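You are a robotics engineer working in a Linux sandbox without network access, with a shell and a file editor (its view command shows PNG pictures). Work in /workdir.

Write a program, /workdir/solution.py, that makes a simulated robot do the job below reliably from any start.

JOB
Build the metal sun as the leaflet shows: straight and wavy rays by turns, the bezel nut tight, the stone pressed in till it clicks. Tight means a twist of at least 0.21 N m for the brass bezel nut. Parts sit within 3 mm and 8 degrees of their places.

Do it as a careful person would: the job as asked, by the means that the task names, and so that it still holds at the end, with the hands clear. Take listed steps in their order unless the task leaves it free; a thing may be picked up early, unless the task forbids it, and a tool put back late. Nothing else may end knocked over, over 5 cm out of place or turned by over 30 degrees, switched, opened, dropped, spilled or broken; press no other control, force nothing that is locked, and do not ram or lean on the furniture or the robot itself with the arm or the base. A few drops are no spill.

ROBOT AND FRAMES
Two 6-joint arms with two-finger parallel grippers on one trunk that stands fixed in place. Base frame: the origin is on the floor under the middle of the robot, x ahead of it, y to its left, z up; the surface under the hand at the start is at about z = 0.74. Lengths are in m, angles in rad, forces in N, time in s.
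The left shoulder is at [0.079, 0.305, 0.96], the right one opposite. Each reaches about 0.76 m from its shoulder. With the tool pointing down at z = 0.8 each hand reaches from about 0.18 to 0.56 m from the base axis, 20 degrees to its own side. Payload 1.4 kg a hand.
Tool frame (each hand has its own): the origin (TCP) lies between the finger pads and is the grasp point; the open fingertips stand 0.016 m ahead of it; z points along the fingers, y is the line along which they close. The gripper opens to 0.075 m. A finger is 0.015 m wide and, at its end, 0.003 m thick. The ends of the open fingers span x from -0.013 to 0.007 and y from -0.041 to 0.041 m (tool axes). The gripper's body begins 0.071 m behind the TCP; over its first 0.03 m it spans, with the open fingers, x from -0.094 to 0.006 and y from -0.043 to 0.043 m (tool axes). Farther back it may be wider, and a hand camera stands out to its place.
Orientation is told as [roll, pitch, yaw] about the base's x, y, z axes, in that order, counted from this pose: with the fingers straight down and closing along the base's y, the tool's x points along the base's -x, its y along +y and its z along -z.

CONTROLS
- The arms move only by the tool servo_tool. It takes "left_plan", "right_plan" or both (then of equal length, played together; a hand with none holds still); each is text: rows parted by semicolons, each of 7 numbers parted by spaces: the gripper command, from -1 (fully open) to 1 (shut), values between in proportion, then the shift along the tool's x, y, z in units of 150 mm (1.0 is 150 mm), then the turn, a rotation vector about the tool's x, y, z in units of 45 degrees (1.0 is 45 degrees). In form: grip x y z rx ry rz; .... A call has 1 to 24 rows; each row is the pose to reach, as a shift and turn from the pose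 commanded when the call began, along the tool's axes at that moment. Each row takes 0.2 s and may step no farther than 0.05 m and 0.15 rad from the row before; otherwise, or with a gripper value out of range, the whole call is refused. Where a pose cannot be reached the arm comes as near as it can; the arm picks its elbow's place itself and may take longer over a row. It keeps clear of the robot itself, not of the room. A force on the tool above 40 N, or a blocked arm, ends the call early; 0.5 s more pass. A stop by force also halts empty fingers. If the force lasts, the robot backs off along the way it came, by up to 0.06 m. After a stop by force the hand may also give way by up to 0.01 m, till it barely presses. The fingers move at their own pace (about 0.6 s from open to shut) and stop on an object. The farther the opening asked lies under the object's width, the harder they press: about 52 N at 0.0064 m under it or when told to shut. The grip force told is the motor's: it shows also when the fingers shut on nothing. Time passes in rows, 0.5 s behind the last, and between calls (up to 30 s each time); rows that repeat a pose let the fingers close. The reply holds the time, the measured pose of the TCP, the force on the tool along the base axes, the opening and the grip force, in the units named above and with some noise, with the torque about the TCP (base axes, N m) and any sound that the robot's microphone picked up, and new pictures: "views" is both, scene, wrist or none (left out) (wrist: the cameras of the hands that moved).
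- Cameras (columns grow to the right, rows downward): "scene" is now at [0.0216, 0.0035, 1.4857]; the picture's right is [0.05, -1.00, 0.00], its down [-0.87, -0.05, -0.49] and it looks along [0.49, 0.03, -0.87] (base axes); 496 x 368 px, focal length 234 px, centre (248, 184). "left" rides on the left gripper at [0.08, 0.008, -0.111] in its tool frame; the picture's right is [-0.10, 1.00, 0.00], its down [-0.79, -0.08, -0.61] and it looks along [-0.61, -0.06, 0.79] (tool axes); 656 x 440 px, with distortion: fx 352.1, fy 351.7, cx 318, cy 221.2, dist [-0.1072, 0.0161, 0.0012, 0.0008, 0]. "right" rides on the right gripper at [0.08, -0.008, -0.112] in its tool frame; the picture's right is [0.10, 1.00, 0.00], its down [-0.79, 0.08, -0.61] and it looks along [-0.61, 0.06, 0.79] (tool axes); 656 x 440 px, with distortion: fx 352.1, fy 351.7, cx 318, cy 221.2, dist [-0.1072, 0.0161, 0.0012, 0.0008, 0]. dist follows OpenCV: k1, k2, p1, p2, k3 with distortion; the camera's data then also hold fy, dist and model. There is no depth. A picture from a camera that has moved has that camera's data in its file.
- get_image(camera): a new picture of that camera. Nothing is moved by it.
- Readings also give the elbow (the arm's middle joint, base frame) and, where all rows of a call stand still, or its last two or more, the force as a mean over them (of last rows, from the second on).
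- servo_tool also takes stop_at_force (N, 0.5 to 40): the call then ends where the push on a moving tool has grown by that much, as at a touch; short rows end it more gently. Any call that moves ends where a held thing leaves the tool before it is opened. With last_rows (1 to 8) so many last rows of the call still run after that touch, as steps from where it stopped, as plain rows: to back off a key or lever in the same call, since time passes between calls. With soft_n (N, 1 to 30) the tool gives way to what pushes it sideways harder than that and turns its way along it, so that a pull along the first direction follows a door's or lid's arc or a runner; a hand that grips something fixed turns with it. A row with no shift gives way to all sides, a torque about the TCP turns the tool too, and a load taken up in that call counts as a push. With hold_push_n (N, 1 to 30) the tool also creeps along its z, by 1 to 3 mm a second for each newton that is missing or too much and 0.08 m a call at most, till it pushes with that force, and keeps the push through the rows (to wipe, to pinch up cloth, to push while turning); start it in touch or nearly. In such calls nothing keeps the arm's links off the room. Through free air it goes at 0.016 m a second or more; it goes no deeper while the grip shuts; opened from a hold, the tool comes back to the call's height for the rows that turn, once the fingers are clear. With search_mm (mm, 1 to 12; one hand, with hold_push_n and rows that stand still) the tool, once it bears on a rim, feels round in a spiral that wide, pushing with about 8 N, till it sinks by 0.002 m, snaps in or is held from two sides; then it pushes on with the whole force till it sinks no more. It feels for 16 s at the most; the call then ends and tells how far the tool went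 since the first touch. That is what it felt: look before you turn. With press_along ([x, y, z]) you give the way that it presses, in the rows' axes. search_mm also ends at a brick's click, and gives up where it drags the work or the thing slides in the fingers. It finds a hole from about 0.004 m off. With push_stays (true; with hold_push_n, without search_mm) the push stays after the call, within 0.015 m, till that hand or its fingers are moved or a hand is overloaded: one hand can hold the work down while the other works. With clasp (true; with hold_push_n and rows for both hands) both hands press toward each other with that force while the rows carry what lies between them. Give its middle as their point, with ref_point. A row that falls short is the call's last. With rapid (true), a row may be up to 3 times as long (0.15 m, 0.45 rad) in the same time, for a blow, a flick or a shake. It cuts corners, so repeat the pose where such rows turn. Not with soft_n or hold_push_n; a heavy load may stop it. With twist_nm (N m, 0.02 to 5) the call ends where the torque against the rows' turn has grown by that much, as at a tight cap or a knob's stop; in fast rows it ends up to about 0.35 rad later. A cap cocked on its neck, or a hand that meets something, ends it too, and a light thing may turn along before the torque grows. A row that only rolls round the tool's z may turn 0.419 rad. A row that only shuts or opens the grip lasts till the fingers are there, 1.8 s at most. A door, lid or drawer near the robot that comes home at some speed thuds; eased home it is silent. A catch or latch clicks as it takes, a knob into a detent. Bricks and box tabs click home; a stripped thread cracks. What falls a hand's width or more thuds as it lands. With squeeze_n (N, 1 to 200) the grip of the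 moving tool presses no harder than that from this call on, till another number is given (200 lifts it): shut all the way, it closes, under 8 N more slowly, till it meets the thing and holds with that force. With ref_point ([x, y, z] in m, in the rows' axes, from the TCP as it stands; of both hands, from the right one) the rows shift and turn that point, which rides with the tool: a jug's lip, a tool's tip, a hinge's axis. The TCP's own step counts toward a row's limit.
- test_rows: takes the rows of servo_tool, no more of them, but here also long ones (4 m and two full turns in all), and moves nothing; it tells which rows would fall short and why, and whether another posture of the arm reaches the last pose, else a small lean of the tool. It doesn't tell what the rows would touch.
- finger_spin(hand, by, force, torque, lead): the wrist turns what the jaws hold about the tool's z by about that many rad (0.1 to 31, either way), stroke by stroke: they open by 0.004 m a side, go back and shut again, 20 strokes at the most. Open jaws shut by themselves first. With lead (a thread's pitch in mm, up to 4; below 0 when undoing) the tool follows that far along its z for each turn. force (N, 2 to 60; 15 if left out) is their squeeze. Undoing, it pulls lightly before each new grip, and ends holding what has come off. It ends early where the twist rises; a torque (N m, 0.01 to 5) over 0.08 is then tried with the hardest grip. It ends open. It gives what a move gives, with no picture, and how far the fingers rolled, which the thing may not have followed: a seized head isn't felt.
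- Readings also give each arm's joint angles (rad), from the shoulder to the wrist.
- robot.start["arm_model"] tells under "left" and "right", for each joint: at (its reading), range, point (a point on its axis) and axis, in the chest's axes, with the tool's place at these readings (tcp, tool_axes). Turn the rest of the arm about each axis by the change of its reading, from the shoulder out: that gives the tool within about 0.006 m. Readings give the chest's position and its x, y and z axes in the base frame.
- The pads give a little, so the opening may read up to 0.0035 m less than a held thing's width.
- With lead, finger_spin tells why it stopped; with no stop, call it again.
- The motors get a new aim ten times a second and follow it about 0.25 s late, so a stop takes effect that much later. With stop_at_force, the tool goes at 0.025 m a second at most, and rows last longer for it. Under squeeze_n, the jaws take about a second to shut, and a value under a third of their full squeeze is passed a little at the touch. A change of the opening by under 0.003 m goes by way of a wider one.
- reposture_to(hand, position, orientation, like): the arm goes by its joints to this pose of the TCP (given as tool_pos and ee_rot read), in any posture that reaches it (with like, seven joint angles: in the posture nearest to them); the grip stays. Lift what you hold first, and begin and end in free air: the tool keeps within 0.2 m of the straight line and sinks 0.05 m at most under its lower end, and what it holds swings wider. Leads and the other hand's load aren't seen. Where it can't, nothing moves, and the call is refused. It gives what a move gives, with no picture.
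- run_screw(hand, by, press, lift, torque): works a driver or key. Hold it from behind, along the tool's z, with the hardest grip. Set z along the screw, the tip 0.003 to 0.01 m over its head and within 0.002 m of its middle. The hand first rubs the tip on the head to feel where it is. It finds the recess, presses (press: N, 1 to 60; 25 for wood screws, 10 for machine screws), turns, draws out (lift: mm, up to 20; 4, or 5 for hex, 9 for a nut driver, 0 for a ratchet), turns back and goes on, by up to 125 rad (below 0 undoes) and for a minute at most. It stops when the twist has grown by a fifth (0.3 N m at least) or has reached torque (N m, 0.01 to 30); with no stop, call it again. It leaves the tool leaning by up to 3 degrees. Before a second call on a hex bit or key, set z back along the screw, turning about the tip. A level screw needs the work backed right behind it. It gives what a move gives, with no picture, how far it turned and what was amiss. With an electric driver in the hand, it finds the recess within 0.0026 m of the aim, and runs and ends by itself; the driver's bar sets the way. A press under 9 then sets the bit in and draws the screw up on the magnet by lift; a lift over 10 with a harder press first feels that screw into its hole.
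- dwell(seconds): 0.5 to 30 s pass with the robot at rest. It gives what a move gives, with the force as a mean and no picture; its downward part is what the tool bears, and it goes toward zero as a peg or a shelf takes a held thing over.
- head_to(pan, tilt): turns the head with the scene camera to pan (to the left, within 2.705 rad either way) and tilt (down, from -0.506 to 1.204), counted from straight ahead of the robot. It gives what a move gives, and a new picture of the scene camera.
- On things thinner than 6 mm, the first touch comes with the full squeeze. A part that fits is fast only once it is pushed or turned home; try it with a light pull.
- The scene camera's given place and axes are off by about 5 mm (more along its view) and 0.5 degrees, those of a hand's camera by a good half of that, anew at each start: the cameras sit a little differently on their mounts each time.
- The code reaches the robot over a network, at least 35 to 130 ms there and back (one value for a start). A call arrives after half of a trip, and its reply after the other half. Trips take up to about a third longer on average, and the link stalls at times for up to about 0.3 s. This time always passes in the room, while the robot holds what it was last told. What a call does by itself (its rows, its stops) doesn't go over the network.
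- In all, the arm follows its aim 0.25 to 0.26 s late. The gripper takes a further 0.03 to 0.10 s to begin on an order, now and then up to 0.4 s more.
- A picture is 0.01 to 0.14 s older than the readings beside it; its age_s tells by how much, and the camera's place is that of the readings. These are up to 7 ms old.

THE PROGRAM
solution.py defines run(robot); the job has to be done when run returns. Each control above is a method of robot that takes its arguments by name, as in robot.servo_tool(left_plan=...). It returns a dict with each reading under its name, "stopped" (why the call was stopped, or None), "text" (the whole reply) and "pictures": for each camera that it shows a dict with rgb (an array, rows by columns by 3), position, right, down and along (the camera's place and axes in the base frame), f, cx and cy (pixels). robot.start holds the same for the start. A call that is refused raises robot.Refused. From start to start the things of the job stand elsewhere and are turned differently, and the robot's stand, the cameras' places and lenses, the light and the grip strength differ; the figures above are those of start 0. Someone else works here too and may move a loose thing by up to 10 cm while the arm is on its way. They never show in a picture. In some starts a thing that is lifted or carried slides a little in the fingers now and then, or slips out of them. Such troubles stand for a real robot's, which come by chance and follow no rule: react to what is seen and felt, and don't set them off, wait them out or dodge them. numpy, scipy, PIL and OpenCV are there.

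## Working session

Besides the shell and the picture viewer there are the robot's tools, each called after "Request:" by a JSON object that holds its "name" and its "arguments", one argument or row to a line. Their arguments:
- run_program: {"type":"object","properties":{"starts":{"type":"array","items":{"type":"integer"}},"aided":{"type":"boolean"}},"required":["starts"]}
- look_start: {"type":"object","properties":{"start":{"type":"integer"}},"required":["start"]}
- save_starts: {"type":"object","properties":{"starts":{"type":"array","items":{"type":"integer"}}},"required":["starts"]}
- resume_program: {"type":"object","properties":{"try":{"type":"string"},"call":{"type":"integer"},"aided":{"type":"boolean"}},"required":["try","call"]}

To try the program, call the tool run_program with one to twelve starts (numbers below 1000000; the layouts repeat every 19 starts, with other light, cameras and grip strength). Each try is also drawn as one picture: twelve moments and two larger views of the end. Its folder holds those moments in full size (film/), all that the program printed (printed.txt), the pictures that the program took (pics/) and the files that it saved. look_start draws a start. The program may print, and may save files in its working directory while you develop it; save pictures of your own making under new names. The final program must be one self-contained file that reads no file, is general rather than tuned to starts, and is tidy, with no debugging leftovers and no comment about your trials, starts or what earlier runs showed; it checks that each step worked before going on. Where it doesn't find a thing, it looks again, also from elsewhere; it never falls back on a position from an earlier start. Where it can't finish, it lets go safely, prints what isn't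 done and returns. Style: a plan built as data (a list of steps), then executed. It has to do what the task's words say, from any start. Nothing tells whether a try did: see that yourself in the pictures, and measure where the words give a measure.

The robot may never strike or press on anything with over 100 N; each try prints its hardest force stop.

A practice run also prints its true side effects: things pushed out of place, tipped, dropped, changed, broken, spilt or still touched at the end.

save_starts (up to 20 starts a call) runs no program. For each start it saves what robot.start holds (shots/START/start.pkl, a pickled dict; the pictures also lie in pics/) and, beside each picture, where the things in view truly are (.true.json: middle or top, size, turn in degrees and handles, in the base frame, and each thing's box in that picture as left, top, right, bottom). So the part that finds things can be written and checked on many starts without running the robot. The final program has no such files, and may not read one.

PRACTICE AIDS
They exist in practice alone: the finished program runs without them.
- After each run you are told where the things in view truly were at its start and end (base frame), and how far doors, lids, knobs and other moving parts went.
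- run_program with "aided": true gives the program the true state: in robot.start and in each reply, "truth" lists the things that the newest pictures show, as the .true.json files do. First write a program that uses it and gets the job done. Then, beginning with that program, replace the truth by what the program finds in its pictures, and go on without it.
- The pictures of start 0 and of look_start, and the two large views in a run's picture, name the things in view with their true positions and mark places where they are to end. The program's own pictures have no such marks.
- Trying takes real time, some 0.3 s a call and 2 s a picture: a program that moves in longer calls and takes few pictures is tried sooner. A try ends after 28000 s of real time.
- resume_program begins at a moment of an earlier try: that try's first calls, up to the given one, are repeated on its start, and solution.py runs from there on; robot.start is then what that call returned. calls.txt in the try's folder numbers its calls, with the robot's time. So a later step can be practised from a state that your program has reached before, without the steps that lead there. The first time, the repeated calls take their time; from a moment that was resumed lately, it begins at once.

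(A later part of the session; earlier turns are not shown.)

```bash
cd /workdir && cat src/d_calib.py src/e_hand.py src/f_see.py src/g_table.py
```

```text
# ---------------------------------------------------------------- calibration

@dataclass(eq=False)
class Part:
    kind: str
    pose: np.ndarray = None     # in the base frame; None while it isn't known
    place: np.ndarray = None    # in the hub's frame, once it's built in

    @property
    def shape(self):
        return SHAPES[self.kind]

    @property
    def xy(self):
        """The middle of the part."""
        return carry(self.pose, [0.025 * (self.kind in RAYS), 0, 0])[:2]


class Calibration:
    """A Kalman filter over both arms' errors and the places of the parts seen lying on the table."""
    ARM_SPREAD = np.ravel([
        [0.008, 0.008, 0.008, 0.04, 0.03, 0.05],       # joint offsets
        [0, 0.01, 0.05, 0.15, 0.05, 0],                # sag, by the hand's lever on each joint
        [0.012, 0.012, 0.012, 0.003, 0.003, 0.003],    # errors that vary with each joint's angle
        [0.012, 0.012, 0.012, 0.003, 0.003, 0.003],
        [0.005, 0.005, 0.002, 0.008, 0.008, 0],        # the arm's foot
        [0.002, 0.002, 0.002, 0.005, 0.005, 0.005]])   # the gripper on its flange
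    NOISE = np.diag(np.square([0.7 * MM] * 3 + [0.004] * 3))

    def __init__(self):
        size = len(self.ARM_SPREAD)
        self.slots = {side: slice(i * size, (i + 1) * size) for i, side in enumerate(SIDES)}
        self.state = np.zeros(2 * size)
        self.cover = np.diag(np.tile(self.ARM_SPREAD ** 2, 2))

    def tool(self, hand, q, state=None):
        """Where the tool truly is at these joint readings."""
        offset, sag, sine, cosine, foot, flange = (self.state if state is None else state)[
            self.slots[hand.side]].reshape(6, 6)
        tool, points, axes = hand.arm.chain(q)
        lever = np.cross(axes, carry(tool, [-0.035, 0, -0.09]) - points)[:, 2]
        q = q + offset + sag * lever + sine * np.sin(2 * q) + cosine * np.cos(2 * q)
        return pose(points[0]) @ as_pose(foot) @ pose(-points[0]) @ hand.arm.forward(q) @ as_pose(flange)

    def forget(self, part):
        self.slots.pop(part, None)

    def learn(self, hand, part, fit):
        """Take in one sighting of a part that lies flat on the table."""
        seen = hand.tool @ hand.mount @ fit.pose
        if part not in self.slots:
            self.slots[part] = slice(len(self.state), len(self.state) + 3)
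            self.state = np.r_[self.state, seen[:2, 3], yaw_of(seen)]
            self.cover = np.pad(self.cover, (0, 3)) + np.diag(np.pad([0.01, 0.01, 1.0], (len(self.cover), 0)))
        slot, period = self.slots[part], {"hub": np.pi / 5, "straight": 2 * np.pi, "wavy": 2 * np.pi}.get(part.kind)

        def miss(state):
            camera = self.tool(hand, hand.q, state) @ hand.mount
            step = inv(camera @ fit.pose) @ on_table(state[slot][:2], state[slot][2])
            yaw = yaw_of(step)
            return as_vector(step @ spin((wrap(yaw, period) if period else 0) - yaw))

        noise = np.linalg.inv(0.2 * fit.weight + np.eye(6)) + self.NOISE
        if not period:
            noise += np.diag([0, 0, 1e-6, 1e-3, 1e-3, 1])
        state, slope = self.state, np.zeros((6, len(self.state)))
        for _ in range(2):
            now = miss(state)
            for i in np.r_[self.slots[hand.side], slot]:
                slope[:, i] = (miss(state + 1e-5 * (np.arange(len(state)) == i)) - now) / 1e-5
            surprise = slope @ (state - self.state) - now
            doubt = np.linalg.inv(slope @ self.cover @ slope.T + noise)
            gain = self.cover @ slope.T @ doubt
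            state = self.state + gain @ surprise
        if surprise @ doubt @ surprise > 40:
            self.forget(part)
        else:
            for other, at in self.slots.items():
                if isinstance(other, Part) and other.pose is not None:
                    other.pose = shift(*(state - self.state)[at][:2]) @ other.pose
            self.state, self.cover = state, self.cover - gain @ slope @ self.cover
        return surprise @ doubt @ surprise


# ---------------------------------------------------------------- hands

class Hand:
    """One arm with its gripper and camera. Poses given to it are true poses, not readings."""
    MOUNTS = {"left": pose((0.0803, 0.0077, -0.1113), (-0.496, -0.547, 1.602)),
              "right": pose((0.0803, -0.0077, -0.1113), (-0.534, -0.484, 1.4155))}
    FULL_OPENING = 0.075
    FRICTION = np.array([4, 14, 8, 12, 10, 7]) * 1e-3   # by how much each joint trails its aim
    STIFFNESS = np.array([80, 80, 80, 40, 10, 10])      # N m for each rad beyond that

    def __init__(self, robot, side, calibration):
        self.robot, self.side, self.calibration = robot, side, calibration
        self.arm = Arm(robot.start["arm_model"][side], robot.start["chest position"])
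        self.mount, self.mount_fits = self.MOUNTS[side], []
        self.heard = ""                           # the sounds picked up during this hand's moves
        self.take(robot.start)
        self.aim = self.q                         # the joint angles last commanded
        self.opening = self.FULL_OPENING          # the opening last commanded
        self.part = self.held = None              # what it holds, and that thing's pose in the tool frame
        self.sag = np.zeros(6)                    # by how much the joints fell short in the last descents

    def take(self, reply):
        self.reply = reply
        self.heard += str(reply.get("heard", ""))
        self.q = np.array(reply[self.side + "_joint angles"])[Arm.JOINTS]
        self.width = reply[self.side + "_gripper_width"]
        return reply

    @property
    def tool(self):
        return self.calibration.tool(self, self.q)

    def room(self, tools):
        """Roughly how far (rad) the joints stay from their limits at these poses."""
        return self.arm.inverse(tools, self.calibration.state[self.calibration.slots[self.side]][:6])[1]

    def joints_for(self, tool):
        """The joint readings at which the tool truly has this pose."""
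        reading = tool
        for _ in range(4):
            q = self.arm.inverse(reading)[0]
            reading = self.arm.forward(q) @ inv(self.calibration.tool(self, q)) @ tool
        q, room = self.arm.inverse(reading)
        if room < 0:
            raise Failure("a pose is out of the %s arm's reach" % self.side)
        return q

    def play(self, aims, **options):
        """Send aims (joint angles) as rows; a stop ends them."""
        grip = 1 - 2 * self.opening / self.FULL_OPENING
        for start in range(0, len(aims), 24):
            origin, part = inv(self.arm.forward(self.aim)), aims[start:start + 24]
            rows = [as_vector(origin @ self.arm.forward(aim)) / ([0.15] * 3 + [np.pi / 4] * 3) for aim in part]
            plan = "; ".join(" ".join("%.6f" % v for v in (grip, *row)) for row in rows)
            self.take(self.robot.servo_tool(**{self.side + "_plan": plan}, **options))
            self.aim = part[-1]
            if self.reply["stopped"]:
                self.aim = self.q
                break
        return self.reply

    def follow(self, path, **options):
        """Lead the joints along a path, each pushed on by what its friction holds it back."""
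        aims, last = [self.aim], self.q
        for q in path:
            lead = np.where(np.abs(q - last) > 1e-3, np.sign(q - last) * self.FRICTION, aims[-1] - last)
            aim = q + np.clip(lead, -self.FRICTION, self.FRICTION)
            aims.append(aim if self.arm.inverse(self.arm.forward(aim))[1] > -0.02 else q)
            last = q
        self.run(aims[1:] + aims[-1:], **options)

    def run(self, aims, **options):
        """Play aims, with rows put in where a step would be too long; a stop not asked for is a failure."""
        rows = [self.aim]
        for aim in aims:
            step = as_vector(inv(self.arm.forward(rows[-1])) @ self.arm.forward(aim))
            rows += list(np.linspace(rows[-1], aim, int(max(norm(step[:3]) / 0.046, norm(step[3:]) / 0.14)) + 2)[1:])
        if self.play(rows[1:], **options)["stopped"] and not options:
            raise Failure("the %s arm was stopped: %s" % (self.side, self.reply["stopped"]))

    def line(self, first, last, step, bow=0.0):
        """Joint angles from first to last: the joints turn the tool, which keeps to a straight or bowed line."""
        start, end = (self.arm.forward(q)[:3, 3] for q in (first, last))
        aside = bow * np.r_[heading(bearing(end - start) + np.pi / 2), 0]
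        count, path = int(max((norm(end - start) + 2 * abs(bow)) / step, np.abs(last - first).max() / 0.11)) + 1, []
        for t in np.arange(1, count + 1) / count:
            swept = self.arm.forward(first + t * (last - first))
            wanted = pose(start + t * (end - start) + aside * np.sin(np.pi * t), swept[:3, :3])
            q, room = self.arm.inverse(np.linspace(wanted, swept, 9))
            path.append(q[np.argmax(np.r_[room[:-1] > 0, True])])
        return path

    def move(self, *tools, step=0.036):
        """Go through these poses, to within a few millimetres."""
        path = [self.q]
        for tool in tools:
            path += self.line(path[-1], self.joints_for(tool), step)
        self.follow(path[1:])

    def way_to(self, tool, height, bow=0.0):
        """The joints' path to a pose, with the fingertips at least this high on the way."""
        start, end = (shift(z=max(TABLE_Z + height - carry(m, [0, 0, 0.016])[2], 0)) @ m for m in (self.tool, tool))
        path = [self.q]
        if start[2, 3] > self.tool[2, 3] + 0.004 and self.room(start) > 0.02:
            path += self.line(path[-1], self.joints_for(start), 0.02)
        path += self.line(path[-1], self.joints_for(end), 0.036, bow)
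        if end[2, 3] > tool[2, 3]:
            path += self.line(path[-1], self.joints_for(tool), 0.02)
        return path[1:]

    def travel(self, tool, height=0.05):
        self.follow(self.way_to(tool, height))

    def park(self):
        """Fold the arm away, out of the head camera's view of the table."""
        rest = on_table(self.arm.base, 50 * DEG * SIDES[self.side], 0.21) @ shift(0.17) @ pointing()
        if norm(self.tool[:3, 3] - rest[:3, 3]) > 0.04:
            self.travel(rest, 0.07)

    def descend(self, tool, drop=0.012, within=1.0 * MM, tries=5):
        """Come down on a pose from above, every joint from a known side, till the readings agree with it."""
        goal, above = self.joints_for(tool), self.joints_for(shift(z=drop) @ tool)
        way = np.where(goal - above < -np.array([1, 0, 0, 0, 1, 1]), -1, 1)
        run_up = way * np.maximum(way * (goal - above), 0.008)
        for _ in range(tries):
            back = [q + self.sag - 1.5 * way * self.FRICTION for q in self.line(self.q, goal - run_up, 0.025)]
            down = [goal + self.sag + way * self.FRICTION - run_up * t for t in (1, 0.75, 0.5, 0.3, 0.12, 0, 0)]
            self.run(back + back[-1:] + down)
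            short = goal - self.q
            self.sag = np.clip(self.sag + 0.8 * short - 0.55 * np.clip(short, -0.005, 0.005), -0.05, 0.05)
            miss = as_vector(inv(shift(*tool[:3, 3])) @ self.tool @ inv(pose(turn=tool[:3, :3])))
            self.note("descend", mmdeg(miss), (self.sag * 1e3).round(0))
            if max(norm(miss[:2]), 0.5 * abs(miss[2]), 0.03 * norm(miss[3:])) < within:
                return

    def sink(self, depth, rate=2 * MM, **options):
        """Carry a descent on, straight down."""
        change = self.joints_for(shift(z=-depth) @ self.tool) - self.q
        count = int(abs(depth) / rate) + 1
        return self.play([self.aim + change * min(i / count, 1) for i in range(1, count + 2)], **options)

    def exert(self, push, twist=0.0):
        """Strain the joints for a push straight down (N) and a clockwise twist (N m); returns the twist felt."""
        tool, points, axes = self.arm.chain(self.q)
        strain = -(np.cross(axes, tool[:3, 3] - points)[:, 2] * push + axes[:, 2] * twist) / self.STIFFNESS
        aim = self.q + strain + 0.7 * np.clip(2 * strain, -self.FRICTION, self.FRICTION)
        self.run([(self.aim + aim) / 2] + [aim] * 3)
        return self.reply[self.side + "_moment"][2]

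    def screw(self, centre, angle):
        """Turn clockwise round an upright axis, bearing down lightly, till the twist rises."""
        start, axis, count = inv(shift(*centre)) @ self.tool, shift(*centre), int(angle / 0.13) + 1
        self.follow([self.joints_for(shift(z=-0.003 * min(i / 4, 1)) @ axis @ spin(-angle * i / count) @ start)
                     for i in range(1, count + 1)], twist_nm=0.16)
        return self.reply[self.side + "_moment"][2]

    def heard_click(self):
        return "snap" in self.heard or "click" in self.heard

    def grip(self, opening):
        self.opening, self.sag = opening, np.zeros(6)
        return self.play([self.aim] * 3)

    def look(self):
        """A picture from this hand's camera, with the fingers left out of it."""
        picture = Picture(self.robot.get_image(camera=self.side)["pictures"][self.side])
        fingers = jaws(self.width)
        if self.width > 0.07 and len(self.mount_fits) < 7:
            nominal, spread = self.MOUNTS[self.side], [3 * MM] * 3 + [0.004] * 3
            fit = max((picture.fit(fingers, inv(nominal) @ shift(x), spread, (14, 10, 8, 6, 4, 3, 2, 1.5, 1.2))
                       for x in (-3 * MM, 0, 3 * MM)), key=lambda f: f.score)
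            self.mount_fits.append(as_vector(inv(fit.pose) @ inv(nominal)))
            self.mount = as_pose(np.median(self.mount_fits, axis=0)) @ nominal
        picture.camera = self.tool @ self.mount
        picture.hide(fingers, inv(self.mount))
        return picture


# ---------------------------------------------------------------- measuring parts

WIDE, FINE = (10, 8, 6, 6, 4, 4, 3, 2, 1.5, 1.2), (3, 2, 1.5, 1.2)


def spread_of(kind, across, up, tilt, turn):
    return [across, across, up, tilt, tilt, turn if kind in RAYS + ("hub",) else 1e-4]


def locate(picture, kind, xy, radius, taken=(), expected=None):
    """The fit of a part that lies near xy but not at one of the taken places, or None."""
    guesses = picture.search(kind, xy, radius)
    if kind == "hub":
        guesses = [guess @ spin(yaw * DEG) for guess in guesses[:1] for yaw in range(0, 36, 9)]
    guesses += [] if expected is None else [levelled(expected)]
    for scale in 1, 0.92, 1.08:
        found = []
        for guess in guesses:
            guess = inv(picture.camera) @ guess
            guess[:3, 3] *= scale
            fit = picture.fit(SHAPES[kind], guess, spread_of(kind, 0.005, 0.01, 0.05, 0.1), WIDE)
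            seen = Part(kind, picture.camera @ fit.pose)
            if fit.share > 0.75 and fit.score > 50 and all(norm(seen.xy - other) > 0.014 for other in taken):
                found.append((2 * norm(seen.xy - xy) - fit.share, len(found), fit))
        if found:
            return min(found)[2]
    return None


def measure(hand, picture, part, xy, radius, taken=()):
    """Find a part in a hand's picture, learn from it, and note its pose as that hand sees it from here."""
    fit = locate(picture, part.kind, xy, radius, taken, part.pose)
    if fit is None:
        return False
    chi = hand.calibration.learn(hand, part, fit)
    picture.camera = hand.tool @ hand.mount
    guess = inv(picture.camera) @ levelled(picture.camera @ fit.pose)
    fit = picture.fit(part.shape, guess, spread_of(part.kind, 0.005, 0.002, 0.006, 0.1), FINE)
    part.pose = levelled(picture.camera @ fit.pose)
    hand.note("measure", hand.side[0], part.kind, mmdeg(as_vector(picture.camera @ fit.pose)), round(fit.share, 2), int(chi))
    return True


def measure_held(hand, picture):
    """Note how the part sits between the fingers, and leave it out of the picture from here on."""
    kind, shape, before = hand.part.kind, hand.part.shape, hand.held
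    spread = spread_of(kind, 0.004, 0.003, 0.06 if kind in RAYS else 0.015, 0.15)
    fit = picture.fit(shape, inv(hand.mount) @ before, spread, WIDE)
    if fit.share < 0.8:
        pivot = shift(0.02 * (kind in RAYS))
        for angle, x, z in itertools.product(np.arange(-3, 4) * 0.13 if kind in RAYS else [0], (0, -0.006, 0.006), (0, 0.005)):
            guess = shift(x, 0, z) @ before @ pivot @ spin(angle) @ inv(pivot)
            fit = max(fit, picture.fit(shape, inv(hand.mount) @ guess, spread, WIDE), key=lambda f: f.score)
    hand.note("held", kind, mmdeg(as_vector(inv(before) @ hand.mount @ fit.pose)), round(fit.share, 2), int(fit.score))
    if fit.share < 0.45:
        raise Failure("the %s isn't seen between the fingers" % NAMES[kind])
    hand.held = hand.mount @ fit.pose
    picture.hide(shape, fit.pose)


# ---------------------------------------------------------------- the table as the head camera sees it

@dataclass(eq=False)
class Spot:
    xy: np.ndarray
    kinds: list       # what it may be, the likeliest first
    size: float       # how far it spreads from xy


class TableView:
    """The table's near and right edges, what stands on it, and the coloured spots that may be parts."""
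    CELL = 3 * MM
    X, Y = np.arange(0.12, 0.88, CELL), np.arange(-0.75, 0.75, CELL)
    LOOKS = {"hub": (90, 0.3, 1), "plate": (88, 0.65, 1), "nut": (36, 0.3, 1),
             "straight": (41, 0.3, 3.3), "wavy": (41, 0.65, 2.6)}   # root of the area (mm), redness, slenderness

    def __init__(self, picture, offset):
        image = picture.from_above(on_table(-offset), self.X, self.Y)
        soft = cv2.GaussianBlur(image, (0, 0), 1)
        slope = np.hypot(*np.gradient(soft, axis=(0, 1))).max(2)
        plain = (slope < 3) & (soft.min(2) > 80) & (np.ptp(soft, axis=2) < 0.25 * soft.max(2))
        labels, _ = ndimage.label(ndimage.binary_opening(plain, iterations=2))
        table = labels == 1 + np.bincount(labels.ravel())[1:].argmax()
        rows, cols = table[table.sum(1) > 50], table[:, table.sum(0) > 50]
        self.near = self.X[int(np.percentile(rows.argmax(1), 20))] - 2 * self.CELL
        self.right = self.Y[int(np.percentile(cols.argmax(0), 20))] - 2 * self.CELL
        top = (self.X > self.near + 0.012) & (self.Y[:, None] > self.right + 0.012)

        behind = self.behind_leaflet(table)
        leaflet = behind > 0
        self.leeway = np.where(leaflet, -behind, ndimage.distance_transform_edt(~leaflet) * self.CELL)

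        weight = cv2.GaussianBlur(table.astype(np.float32), (0, 0), 12)[..., None] + 1e-6
        ratio = soft / (cv2.GaussianBlur(soft * table[..., None], (0, 0), 12) / weight + 1)
        stuff = top & ~table & (self.leeway > 0.01) & (np.abs(ratio - 1).max(2) > 0.12)
        labels, count = ndimage.label(ndimage.binary_fill_holes(ndimage.binary_closing(stuff)), np.ones((3, 3)))
        self.spots, clutter = [], leaflet
        for blob in (labels == i + 1 for i in range(count)):
            points = np.c_[self.X[blob.nonzero()[1]], self.Y[blob.nonzero()[0]]]
            if len(points) >= 25:
                kinds, middle = self.guess(points, *ratio[blob].mean(0)), points.mean(0)
                if kinds and middle[0] < 0.8:
                    self.spots.append(Spot(middle, kinds, norm(points - middle).max()))
                else:
                    clutter = clutter | blob
        self.room = ndimage.distance_transform_edt(top & ~clutter) * self.CELL

    def behind_leaflet(self, table):
        """How far each cell lies behind the leaflet's foot: the longest line where the table ends early."""
        front = self.X[::-1][table[:, ::-1].argmax(1)]
        rows = np.flatnonzero(table.any(1) & (front < 0.82) & (front > 0.5))
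        most, behind = 40, np.tile(self.X - 0.85, (len(self.Y), 1))
        for slant in np.arange(-0.5, 0.5, 0.02) if len(rows) else []:
            y, depth = self.Y[rows], front[rows] - slant * self.Y[rows]
            agree = (np.abs(depth - depth[:, None]) < 0.005) & (np.abs(y - y[:, None]) < 0.24)
            line = agree.sum(1).argmax()
            if agree[line].sum() > most:
                most, span = agree[line].sum(), y[agree[line]]
                beside = np.abs(self.Y - (span[0] + span[-1]) / 2) < 0.235
                behind = beside[:, None] * (self.X - depth[line] - slant * self.Y[:, None] - 2 * self.CELL)
        return behind

    def guess(self, points, red, green, blue):
        """The kinds of part that a blob of this shape and colour (against the table's) may be."""
        warmth = (red - blue) / (red + green + blue)
        if warmth < 0.015:
            return ["stone"] if warmth < -0.06 and green > 0.88 * blue and len(points) < 200 else []
        redness = (red - green) / (red - blue)
        short, long = np.linalg.eigvalsh(np.cov(points.T))
        extent, slender = np.sqrt(len(points)) * self.CELL / MM, np.sqrt(long / (short + 1e-9))
        unlike = {kind: (np.log(extent / a) / 0.2) ** 2 + ((redness - b) / 0.15) ** 2 + (np.log(slender / c) / 0.35) ** 2
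                  for kind, (a, b, c) in self.LOOKS.items()}
        return sorted(unlike, key=unlike.get)

    def at(self, chart, xy):
        """The values of a chart (`room`: to edges and clutter; `leeway`: to the leaflet) at places."""
        i, j = (np.clip(np.round((np.asarray(xy)[..., k] - axis[0]) / self.CELL).astype(int), 0, len(axis) - 1)
                for k, axis in enumerate((self.X, self.Y)))
        return chart[j, i]
```

```bash
cd /workdir && cat src/h_route.py src/z_plan.py dbg.py x3.py build.sh lg.sh
```

```text
# ---------------------------------------------------------------- grasps and routes

SEAT_RADIUS = 47.3 * MM
SUN_RADIUS = 0.12
WIDTHS = {"hub": 7.8 * MM, "straight": 18 * MM, "wavy": 20 * MM, "plate": 42.2 * MM, "nut": 31.6 * MM, "stone": 26 * MM}
DISCS = {kind: np.array(discs) * MM for kind, discs in {    # what a part covers: x, y, height, radius
    "hub": [(0, 0, 8, 46), (0, 0, 29, 4)], "plate": [(0, 0, 4, 45), (0, 0, 13, 21)],
    "nut": [(0, 0, 16, 16)], "stone": [(0, 0, 15, 13)],
    "straight": [(-9, 0, 8, 8), (5, 0, 10, 10), (19, 0, 10, 10), (33, 0, 10, 8), (46, 0, 10, 7), (57, 0, 9, 6),
                 (67, 0, 9, 5)],
    "wavy": [(-9, 0, 8, 8), (5, 0, 10, 10), (19, 3, 10, 10), (33, -3, 10, 8), (45, -3, 10, 7), (56, 3, 9, 6)]}.items()}
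HAND_BODY = np.array([(0, 0, 16, 3), (88, 0, -112, 22)]      # balls in the tool frame: tips, camera, body
                     + [(x, y, -83, 12) for x in (-85, -3) for y in (-40, 40)]) * MM


def seat(pocket):
    """The pose of a ray in a pocket, in the hub's frame."""
    return spin(pocket * np.pi / 5) @ shift(SEAT_RADIUS)


@dataclass(eq=False)
class Grasp:
    hand: Hand
    tool: np.ndarray    # in the part's frame
    lean: float
    backward: bool      # the camera is on the side of a ray's tip

    @staticmethod
    def all(hands, kind):
        """The ways to hold a kind of part, each placed by the lowest corner of the fingertips."""
        corner = {"straight": [(8, 0, 0.3), (25, 0, 0.3)], "wavy": [(12.5, 2, 0.3), (30, 2, 0.3)],
                  "hub": [(-6, 0, 10.5)], "plate": [(-6, 0, 5.5)], "nut": [(-6, 0, 3)], "stone": [(-6, 0, 4.5)]}[kind]
        return [Grasp(hand, pose(np.multiply(xyz, MM)) @ spin(side * np.pi) @ shift(lean * 0.18 * MM)
                      @ pointing(0, lean * DEG) @ shift(-6 * MM, 0, -16 * MM), lean * DEG, bool(side))
                for hand in hands for side, xyz in enumerate(corner) for lean in (0, 12, 24, 33, 40, 45)]


def turns(kind, poses):
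    """Poses, with a new last axis for the turns that make no difference to a part."""
    angles = [0] if kind in RAYS else np.arange(-180, 180, 18) * DEG
    return np.asarray(poses)[..., None, :, :] @ np.array([spin(a) for a in angles])


class Router:
    """Finds who takes a part how, and where it's put down on the way when one move won't do."""

    def __init__(self, hands, view, others):
        self.hands, self.view = hands, view
        self.discs = np.concatenate([np.zeros((0, 4))] + [np.c_[carry(p.pose, DISCS[p.kind][:, :3]), DISCS[p.kind][:, 3]]
                                                         for p in others])
        self.covered = np.ones(view.room.shape)
        for x, y, _, radius in self.discs:
            self.covered = np.minimum(self.covered, np.hypot(view.X - x, view.Y[:, None] - y) - radius)

    def finger_gap(self, kind, tools):
        """How far the fingers stay from other parts when they are just clear of this one."""
        y = WIDTHS[kind] / 2 + 0.004
        tips = carry(tools, [(x, s * y, z) for s in (-1, 1) for x, z in ((0.003, 0.015), (-0.006, 0.012))])
        return self.view.at(self.covered, tips).min(-1) - 0.003

    def room(self, hand, tools):
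        """The room left to the joints' limits at these poses; none where the hand would touch something."""
        room = np.minimum(hand.room(tools), hand.room(shift(z=0.04) @ tools))
        body, radii = carry(tools, HAND_BODY[:, :3]), HAND_BODY[:, 3]
        leeway = self.view.at(self.view.leeway, body) + 0.35 * (body[..., 2] - TABLE_Z) - radii
        clear, low = (leeway > 0.006) & (body[..., 1] > self.view.right - 0.06), body[..., 1:, 2] - radii[1:]
        for x, y, top, radius in self.discs[self.discs[:, 2] > low.min(initial=1) - 0.004]:
            clear[..., 1:] &= (low > top + 0.004) | (norm(body[..., 1:, :2] - [x, y]) > radius + radii[1:] + 0.008)
        return np.where(clear.all(-1), room, 0)

    def costs(self, grasp, kind, poses, crowded=False):
        """What it costs to hold a part at each pose; infinite where it can't be done."""
        tools = poses @ grasp.tool
        room, gap = self.room(grasp.hand, tools), 1 if crowded else self.finger_gap(kind, tools)
        cost = (grasp.lean / 0.6) ** 2 + 0.2 * grasp.backward + 0.3 * np.exp(-4 * room.clip(0)) + 2 * np.exp(-gap / 0.004)
        return np.where((room > 0.05) & (gap > -0.004), cost, np.inf)

    def taking_cost(self, kind, poses):
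        return np.min([self.costs(g, kind, turns(kind, poses)).min(-1) for g in Grasp.all(self.hands, kind)], axis=0)

    def best_rake(self, part):
        """(hand, the tool's poses at both ends) of a fingertip stroke that draws a part within reach."""
        discs, strokes, ends, crowding = DISCS[part.kind][part.kind in ("hub", "plate"):], [], [], []
        for hand, swerve, x in itertools.product(self.hands, (-0.6, -0.3, 0, 0.3, 0.6),
                                                 (-0.006, 0.004, 0.012, 0.019, 0.03, 0.042) if part.kind in RAYS else [0]):
            touch = carry(part.pose, [x, 0, 0])[:2]
            outward = bearing(touch - hand.arm.base)
            away = heading(outward + swerve)
            along, across = ((carry(part.pose, discs[:, :3])[:, :2] - touch) @ np.transpose([away, [-away[1], away[0]]])).T
            depth = np.where(np.abs(across) < discs[:, 3] + 0.008, along + discs[:, 3], 0).max()
            lift = part.pose[2, 3] - TABLE_Z + {"hub": 0.012, "plate": 0.006}.get(part.kind, -0.001)
            tip = on_table(touch + (depth + 0.012) * away, height=lift)
            tools = np.array([tip @ pointing(outward, tilt * DEG) @ spin(roll * DEG) @ shift(-6 * MM, 0, -16 * MM)
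                              for tilt in (10, 20, 30, 38, 45, 50, 55) for roll in (-60, 60)])
            tools = tools[self.room(hand, tools) > 0.05]
            moved, gap = part.pose, self.view.at(self.covered, tip[:2, 3]) - 0.004
            for length in np.arange(1, 11) * 0.01 if len(tools) else []:
                moved = pushed(part.kind, moved, x, -0.01 * away)
                points = carry(moved, DISCS[part.kind][:, :3])
                gap = min(gap, (self.view.at(self.covered, points) - DISCS[part.kind][:, 3]).min())
                strokes.append((hand, tools[0], shift(*(-(length + 0.018) * away)) @ tools[0]))
                ends.append([moved, shift(*(0.012 * away)) @ moved])
                crowding.append(np.exp(-gap / 0.008) + 4 * length + swerve ** 2 + 20 * max(depth - 0.012, 0)
                                + 30 * max(norm(carry(moved, [0.02, 0, 0])[:2] - hand.arm.base) - 0.55, 0))
        if not strokes:
            raise Failure("the %s lies out of reach" % NAMES[part.kind])
        return strokes[np.argmin(np.minimum(self.taking_cost(part.kind, np.array(ends)), 4).mean(1) + crowding)]

    def carrying_way(self, hand, tool):
        """The joints' path for a held part: round other parts where it can be, else just above them."""
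        discs, options = DISCS[hand.part.kind], []
        depth = (carry(tool, [0, 0, 0.016]) - (tool @ hand.held)[:3, 3])[2]
        for bow in 0, 0.05, -0.05, 0.1, -0.1, 0.15, -0.15, 0.2, -0.2:
            path = hand.way_to(tool, 0.015 + depth, bow)
            tools = np.array([hand.calibration.tool(hand, q) for q in path])
            points, steps = carry(tools @ hand.held, discs[:, :3])[..., :2], norm(np.diff(tools[:, :3, 3], axis=0))
            gaps = (norm(points[..., None, :] - self.discs[:, :2]) - discs[:, 3:]).min(1) - self.discs[:, 3]
            height = self.discs[gaps.min(0) < 0.03, 2].max(initial=TABLE_Z + 0.004) + 0.011 - TABLE_Z
            unsafe = (self.room(hand, tools) <= 0).sum() + (self.view.at(self.view.room, points) < discs[:, 3] + 0.02).sum()
            cost = steps @ (1 + 6 * (gaps[1:] < 0).any(1)) + abs(bow) / 2 + unsafe
            options.append((cost, height + depth, bow))
        return hand.way_to(tool, *min(options)[1:])

    def free_places(self, kind, site):
        """Poses where a part can be put down, outside the sun's site, and how cramped each is."""
        x, y = np.meshgrid(np.arange(self.view.near, 0.6, 0.02), np.arange(-0.56, 0.56, 0.02))
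        yaws = np.arange(0, 360, 20) * DEG if kind in RAYS else np.zeros(1)
        poses = many_on_table(x.reshape(-1, 1), y.reshape(-1, 1), yaws).reshape(-1, 4, 4)
        points, radii = carry(poses, DISCS[kind][:, :3])[..., :2], DISCS[kind][:, 3]
        gaps = np.minimum(self.view.at(self.covered, points), self.view.at(self.view.room, points))
        gap = (np.minimum(gaps, norm(points - site) - SUN_RADIUS - 0.005) - radii).min(-1)
        return poses[gap > 0.012], np.exp(-gap[gap > 0.012] / 0.02)

    def next_move(self, part, finish, site, aside=False):
        """(cost, grasp, the part's pose as taken, its pose as put down, whether that is the goal).

        finish(grasp) gives the cost and pose of the goal; with aside the part only leaves the site.
        """
        grasps, here = Grasp.all(self.hands, part.kind), turns(part.kind, part.pose)
        taking = np.array([self.costs(g, part.kind, here) for g in grasps])
        ends = [finish(g) for g in grasps]
        holding = np.array([cost for cost, _ in ends])
        total = taking.min(1) + holding
        g = total.argmin()
        if not aside and total[g] < 1.6 or not np.isfinite(taking).any():
            return total[g], grasps[g], here[taking[g].argmin()], ends[g][1], True
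        places, cramped = self.free_places(part.kind, site)
        places = turns(part.kind, places)
        putting = np.array([self.costs(g, part.kind, places) for g in grasps])
        least, onward = putting.min(2) + cramped, holding
        for _ in range(2):
            rest = (least + onward[:, None]).min(0) + 1.5 + norm(places[:, 0, :2, 3] - site)
            onward = np.minimum(holding, (least + rest).min(1, initial=np.inf))
        way = norm(places[:, 0, :2, 3] - part.pose[:2, 3])
        staged = taking.min(1)[:, None] + least + way + (np.minimum(rest, 8) if aside else rest)
        if not aside and total[g] <= staged.min(initial=np.inf) + 0.5 or not staged.size:
            return np.inf if aside else total[g], grasps[g], here[taking[g].argmin()], ends[g][1], True
        g, k = np.unravel_index(staged.argmin(), staged.shape)
        return staged[g, k], grasps[g], here[taking[g].argmin()], places[k, putting[g, k].argmin()], False

    def goal(self, kind, target, builder):
        """The finish for next_move: a part's place in the sun, held upright enough."""
        most = {"hub": 45, "plate": 30, "nut": 1, "stone": 15}.get(kind, 26) * DEG
        poses = turns(kind, target)

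        def finish(grasp):
            if grasp.lean > most or kind == "nut" and grasp.hand is not builder:
                return np.inf, None
            costs = self.costs(grasp, kind, poses, crowded=True)
            return costs.min(), poses[costs.argmin()]
        return finish

    def choose_site(self, hub, parts):
        """The hub's pose and the arm that reaches all round it, with few parts in the way."""
        x, y = np.meshgrid(np.arange(self.view.near + 0.1, 0.56, 0.01), np.arange(-0.4, 0.4, 0.01))
        sites = np.r_[[hub.xy], np.c_[x.ravel(), y.ravel()]]
        room = self.view.at(self.view.room, sites)
        base = np.where(room > 0.095, 40 * np.maximum(0.135 - room, 0), np.inf) + (np.arange(len(sites)) > 0)
        for part in parts:
            base = base + in_site(part, sites)
        options = []
        for hand in self.hands:
            hubs = many_on_table(*sites.T, bearing(sites - hand.arm.base))
            upright = hubs @ shift(0.015, 0, 0.035) @ pointing()
            seats = hubs[:, None] @ np.array([seat(k / 2) for k in range(20)])
            seating = np.min([self.costs(g, "wavy", seats @ shift(0.01), crowded=True)
                              for g in Grasp.all([hand], "wavy") if g.lean < 0.3], axis=0).sum(1) / 2
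            handed = sum(min(self.costs(g, p.kind, turns(p.kind, p.pose)).min() for g in Grasp.all([hand], p.kind)) > 1
                         for p in parts)
            middle = 8 * np.maximum(0.17 - SIDES[hand.side] * sites[:, 1], 0) * (sites[:, 0] > 0.42)
            cost = base + seating + handed + middle + np.where(hand.room(upright) > 0.05, 0, np.inf)
            options.append((cost.min(), hubs[cost.argmin()], hand))
        cost, site, hand = min(options, key=lambda option: option[0])
        if np.isinf(cost):
            raise Failure("there is no place within reach to build the sun")
        return site, hand


def pushed(kind, where, x, step):
    """A part's pose after the point x on its axis is dragged by a small step."""
    lever = where[:2, 0] * (x - 0.019) * (kind in RAYS)
    angle = (lever[0] * step[1] - lever[1] * step[0]) / (lever @ lever + 0.019 ** 2)
    return shift(*step) @ where @ shift(x) @ spin(angle) @ shift(-x)


def in_site(part, sites):
    """Whether a part lies where the sun will stand (for one site or many)."""
    points = carry(part.pose, DISCS[part.kind][:, :3])[:, :2]
    return (norm(np.asarray(sites)[..., None, :] - points) - DISCS[part.kind][:, 3]).min(-1) < SUN_RADIUS + 0.008


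# ---------------------------------------------------------------- the plan

@dataclass
class Step:
    title: str
    skill: Callable     # does the step, or raises Failure
    done: Callable      # tells whether the step is done
    arguments: tuple = ()


PLAN = [
    Step("set the hub where it can be worked on", Workshop.prepare, lambda shop: shop.ready),
    *(Step("put a %s ray into pocket %d" % (kind, pocket + 1), Workshop.add_ray, Workshop.has, (kind, pocket))
      for first, kind in enumerate(RAYS) for pocket in range(first, 10, 2)),
    Step("put the face plate on", Workshop.add_plate, lambda shop: shop.has("plate")),
    Step("start the bezel nut on the stud", Workshop.start_nut, lambda shop: shop.has("nut")),
    Step("screw the bezel nut tight", Workshop.tighten_nut, lambda shop: shop.twist > 1.25 * TIGHT),
    Step("set the stone on the bezel", Workshop.add_stone, lambda shop: shop.has("stone")),
    Step("press the stone in till it clicks", Workshop.press_stone, lambda shop: shop.clicked),
    Step("look the finished sun over", Workshop.last_look, lambda shop: shop.finished),
]
ATTEMPTS = 8


def build(shop):
    """Work on the first step that isn't done, till none is left; returns those that are left."""
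    attempts = Counter()
    while True:
        left = [step for step in PLAN if not step.done(shop, *step.arguments)]
        if not left or attempts[left[0].title] == ATTEMPTS:
            return left
        step = left[0]
        attempts[step.title] += 1
        try:
            Hand.note("=====", step.title, shop.robot.mark(shop, step.title))
            shop.recover()
            shop.survey()
            if not step.done(shop, *step.arguments):
                step.skill(shop, *step.arguments)
        except Failure as trouble:
            print("Trouble (%s): %s." % (step.title, trouble))
            Hand.note("TROUBLE", trouble)


def run(robot):
    shop = Workshop(robot)
    left = build(shop)
    for finish in shop.recover, shop.park:
        try:
            finish()
        except Failure as trouble:
            print("Trouble (getting the hands clear): %s." % trouble)
    if left:
        print("Not done: %s." % "; ".join(step.title for step in left))
    else:
        print("The sun is built: the nut is tightened with %.2f N m, and the stone has clicked." % shop.twist)


# ---- development wrapper
import pickle as _pk
np.set_printoptions(suppress=True, linewidth=200, precision=3)
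_F = open('dbg.txt', 'w')
def mmdeg(v): return np.r_[v[:3]*1e3, v[3:]/DEG].round(1)
def note(*a): print(*a, file=_F, flush=True)
Hand.note = staticmethod(note)
class Spy:
    def __init__(s, robot):
        s.r = robot; s.start = robot.start; s.Refused = robot.Refused; s.log = [('start', {}, robot.start)]; s.states = {}
        if 'arm_model' not in s.start: s.start['arm_model'] = _pk.load(open('/workdir/shots/0/start.pkl', 'rb'))['arm_model']
    def __getattr__(s, name):
        def f(**k):
            r = getattr(s.r, name)(**k); s.log.append((name, k, r))
            known = ('stopped', 'text', 'clock', 'pictures', 'chest', 'head', 'left_', 'right_', 'truth', 'taken', 'stops so far', 'hardest press')
            extra = {a: b for a, b in r.items() if not a.startswith(known) and 'joints allow' not in a}
            if r.get('stopped') or extra or name not in ('servo_tool', 'get_image'): note('#', len(s.log)-1, name, r.get('stopped'), extra)
            if name == 'get_image': note('# pic', len(s.log)-1)
            return r
        return f
    def save(s): _pk.dump(s.log, open('log.pkl', 'wb')); _pk.dump(s.states, open('states.pkl', 'wb'))
    def mark(s, shop, title): s.states[len(s.log)-1] = (title, snapshot(shop)); return len(s.log)-1
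KIND={'sun hub':'hub','straight brass ray':'straight','wavy copper ray':'wavy','copper face plate':'plate','brass bezel nut':'nut','turquoise centre stone':'stone'}

def snapshot(shop):
    P=shop.parts; c=shop.calibration
    return copy.deepcopy(dict(parts=[(p.kind,p.pose,p.place) for p in P],flags=dict(ready=shop.ready,twist=shop.twist,clicked=shop.clicked),offset=shop.offset,site=shop.site,builder=shop.builder and shop.builder.side,state=c.state,cover=c.cover,
        slots={(k if isinstance(k,str) else P.index(k)):v for k,v in c.slots.items()},
        hands=[dict(mount=h.mount,mount_fits=h.mount_fits,aim=h.aim,opening=h.opening,held=h.held,part=h.part and P.index(h.part)) for h in shop.hands]))
def restore(shop,S):
    P=shop.parts; c=shop.calibration
    for p,(k,a,b) in zip(P,S['parts']): p.pose,p.place=a,b
    shop.offset,shop.site,c.state,c.cover=S['offset'],S['site'],S['state'],S['cover']
    shop.__dict__.update(S.get('flags',dict(ready=True)))
    shop.builder=next((h for h in shop.hands if h.side==S['builder']),None)
    c.slots={(k if isinstance(k,str) else P[k]):v for k,v in S['slots'].items()}
    for h,d in zip(shop.hands,S['hands']):
        h.__dict__.update(d); h.part=None if d['part'] is None else P[d['part']]
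def truths(robot,kind):
    for n,k,r in robot.log[::-1]:
        t=[(t['centre'],t['yaw'],t['tilt']) for t in r.get('truth',[]) if KIND.get(t['name'])==kind]
        if t: return t
    return []
_run=run
def run(robot):
    robot=Spy(robot)
    try: _run(robot)
    finally: robot.save()
cd /workdir; cat src/[a-z]_*.py dbg.py $1 > solution.py
#!/bin/sh
# lg.sh RUN_START [from-pattern-number] : condensed log
grep -v -E '^(descend|# pic|measure|held|sun|# [0-9]+ head_to|survey 1)' runs/$1/dbg.txt | cut -c1-220
```

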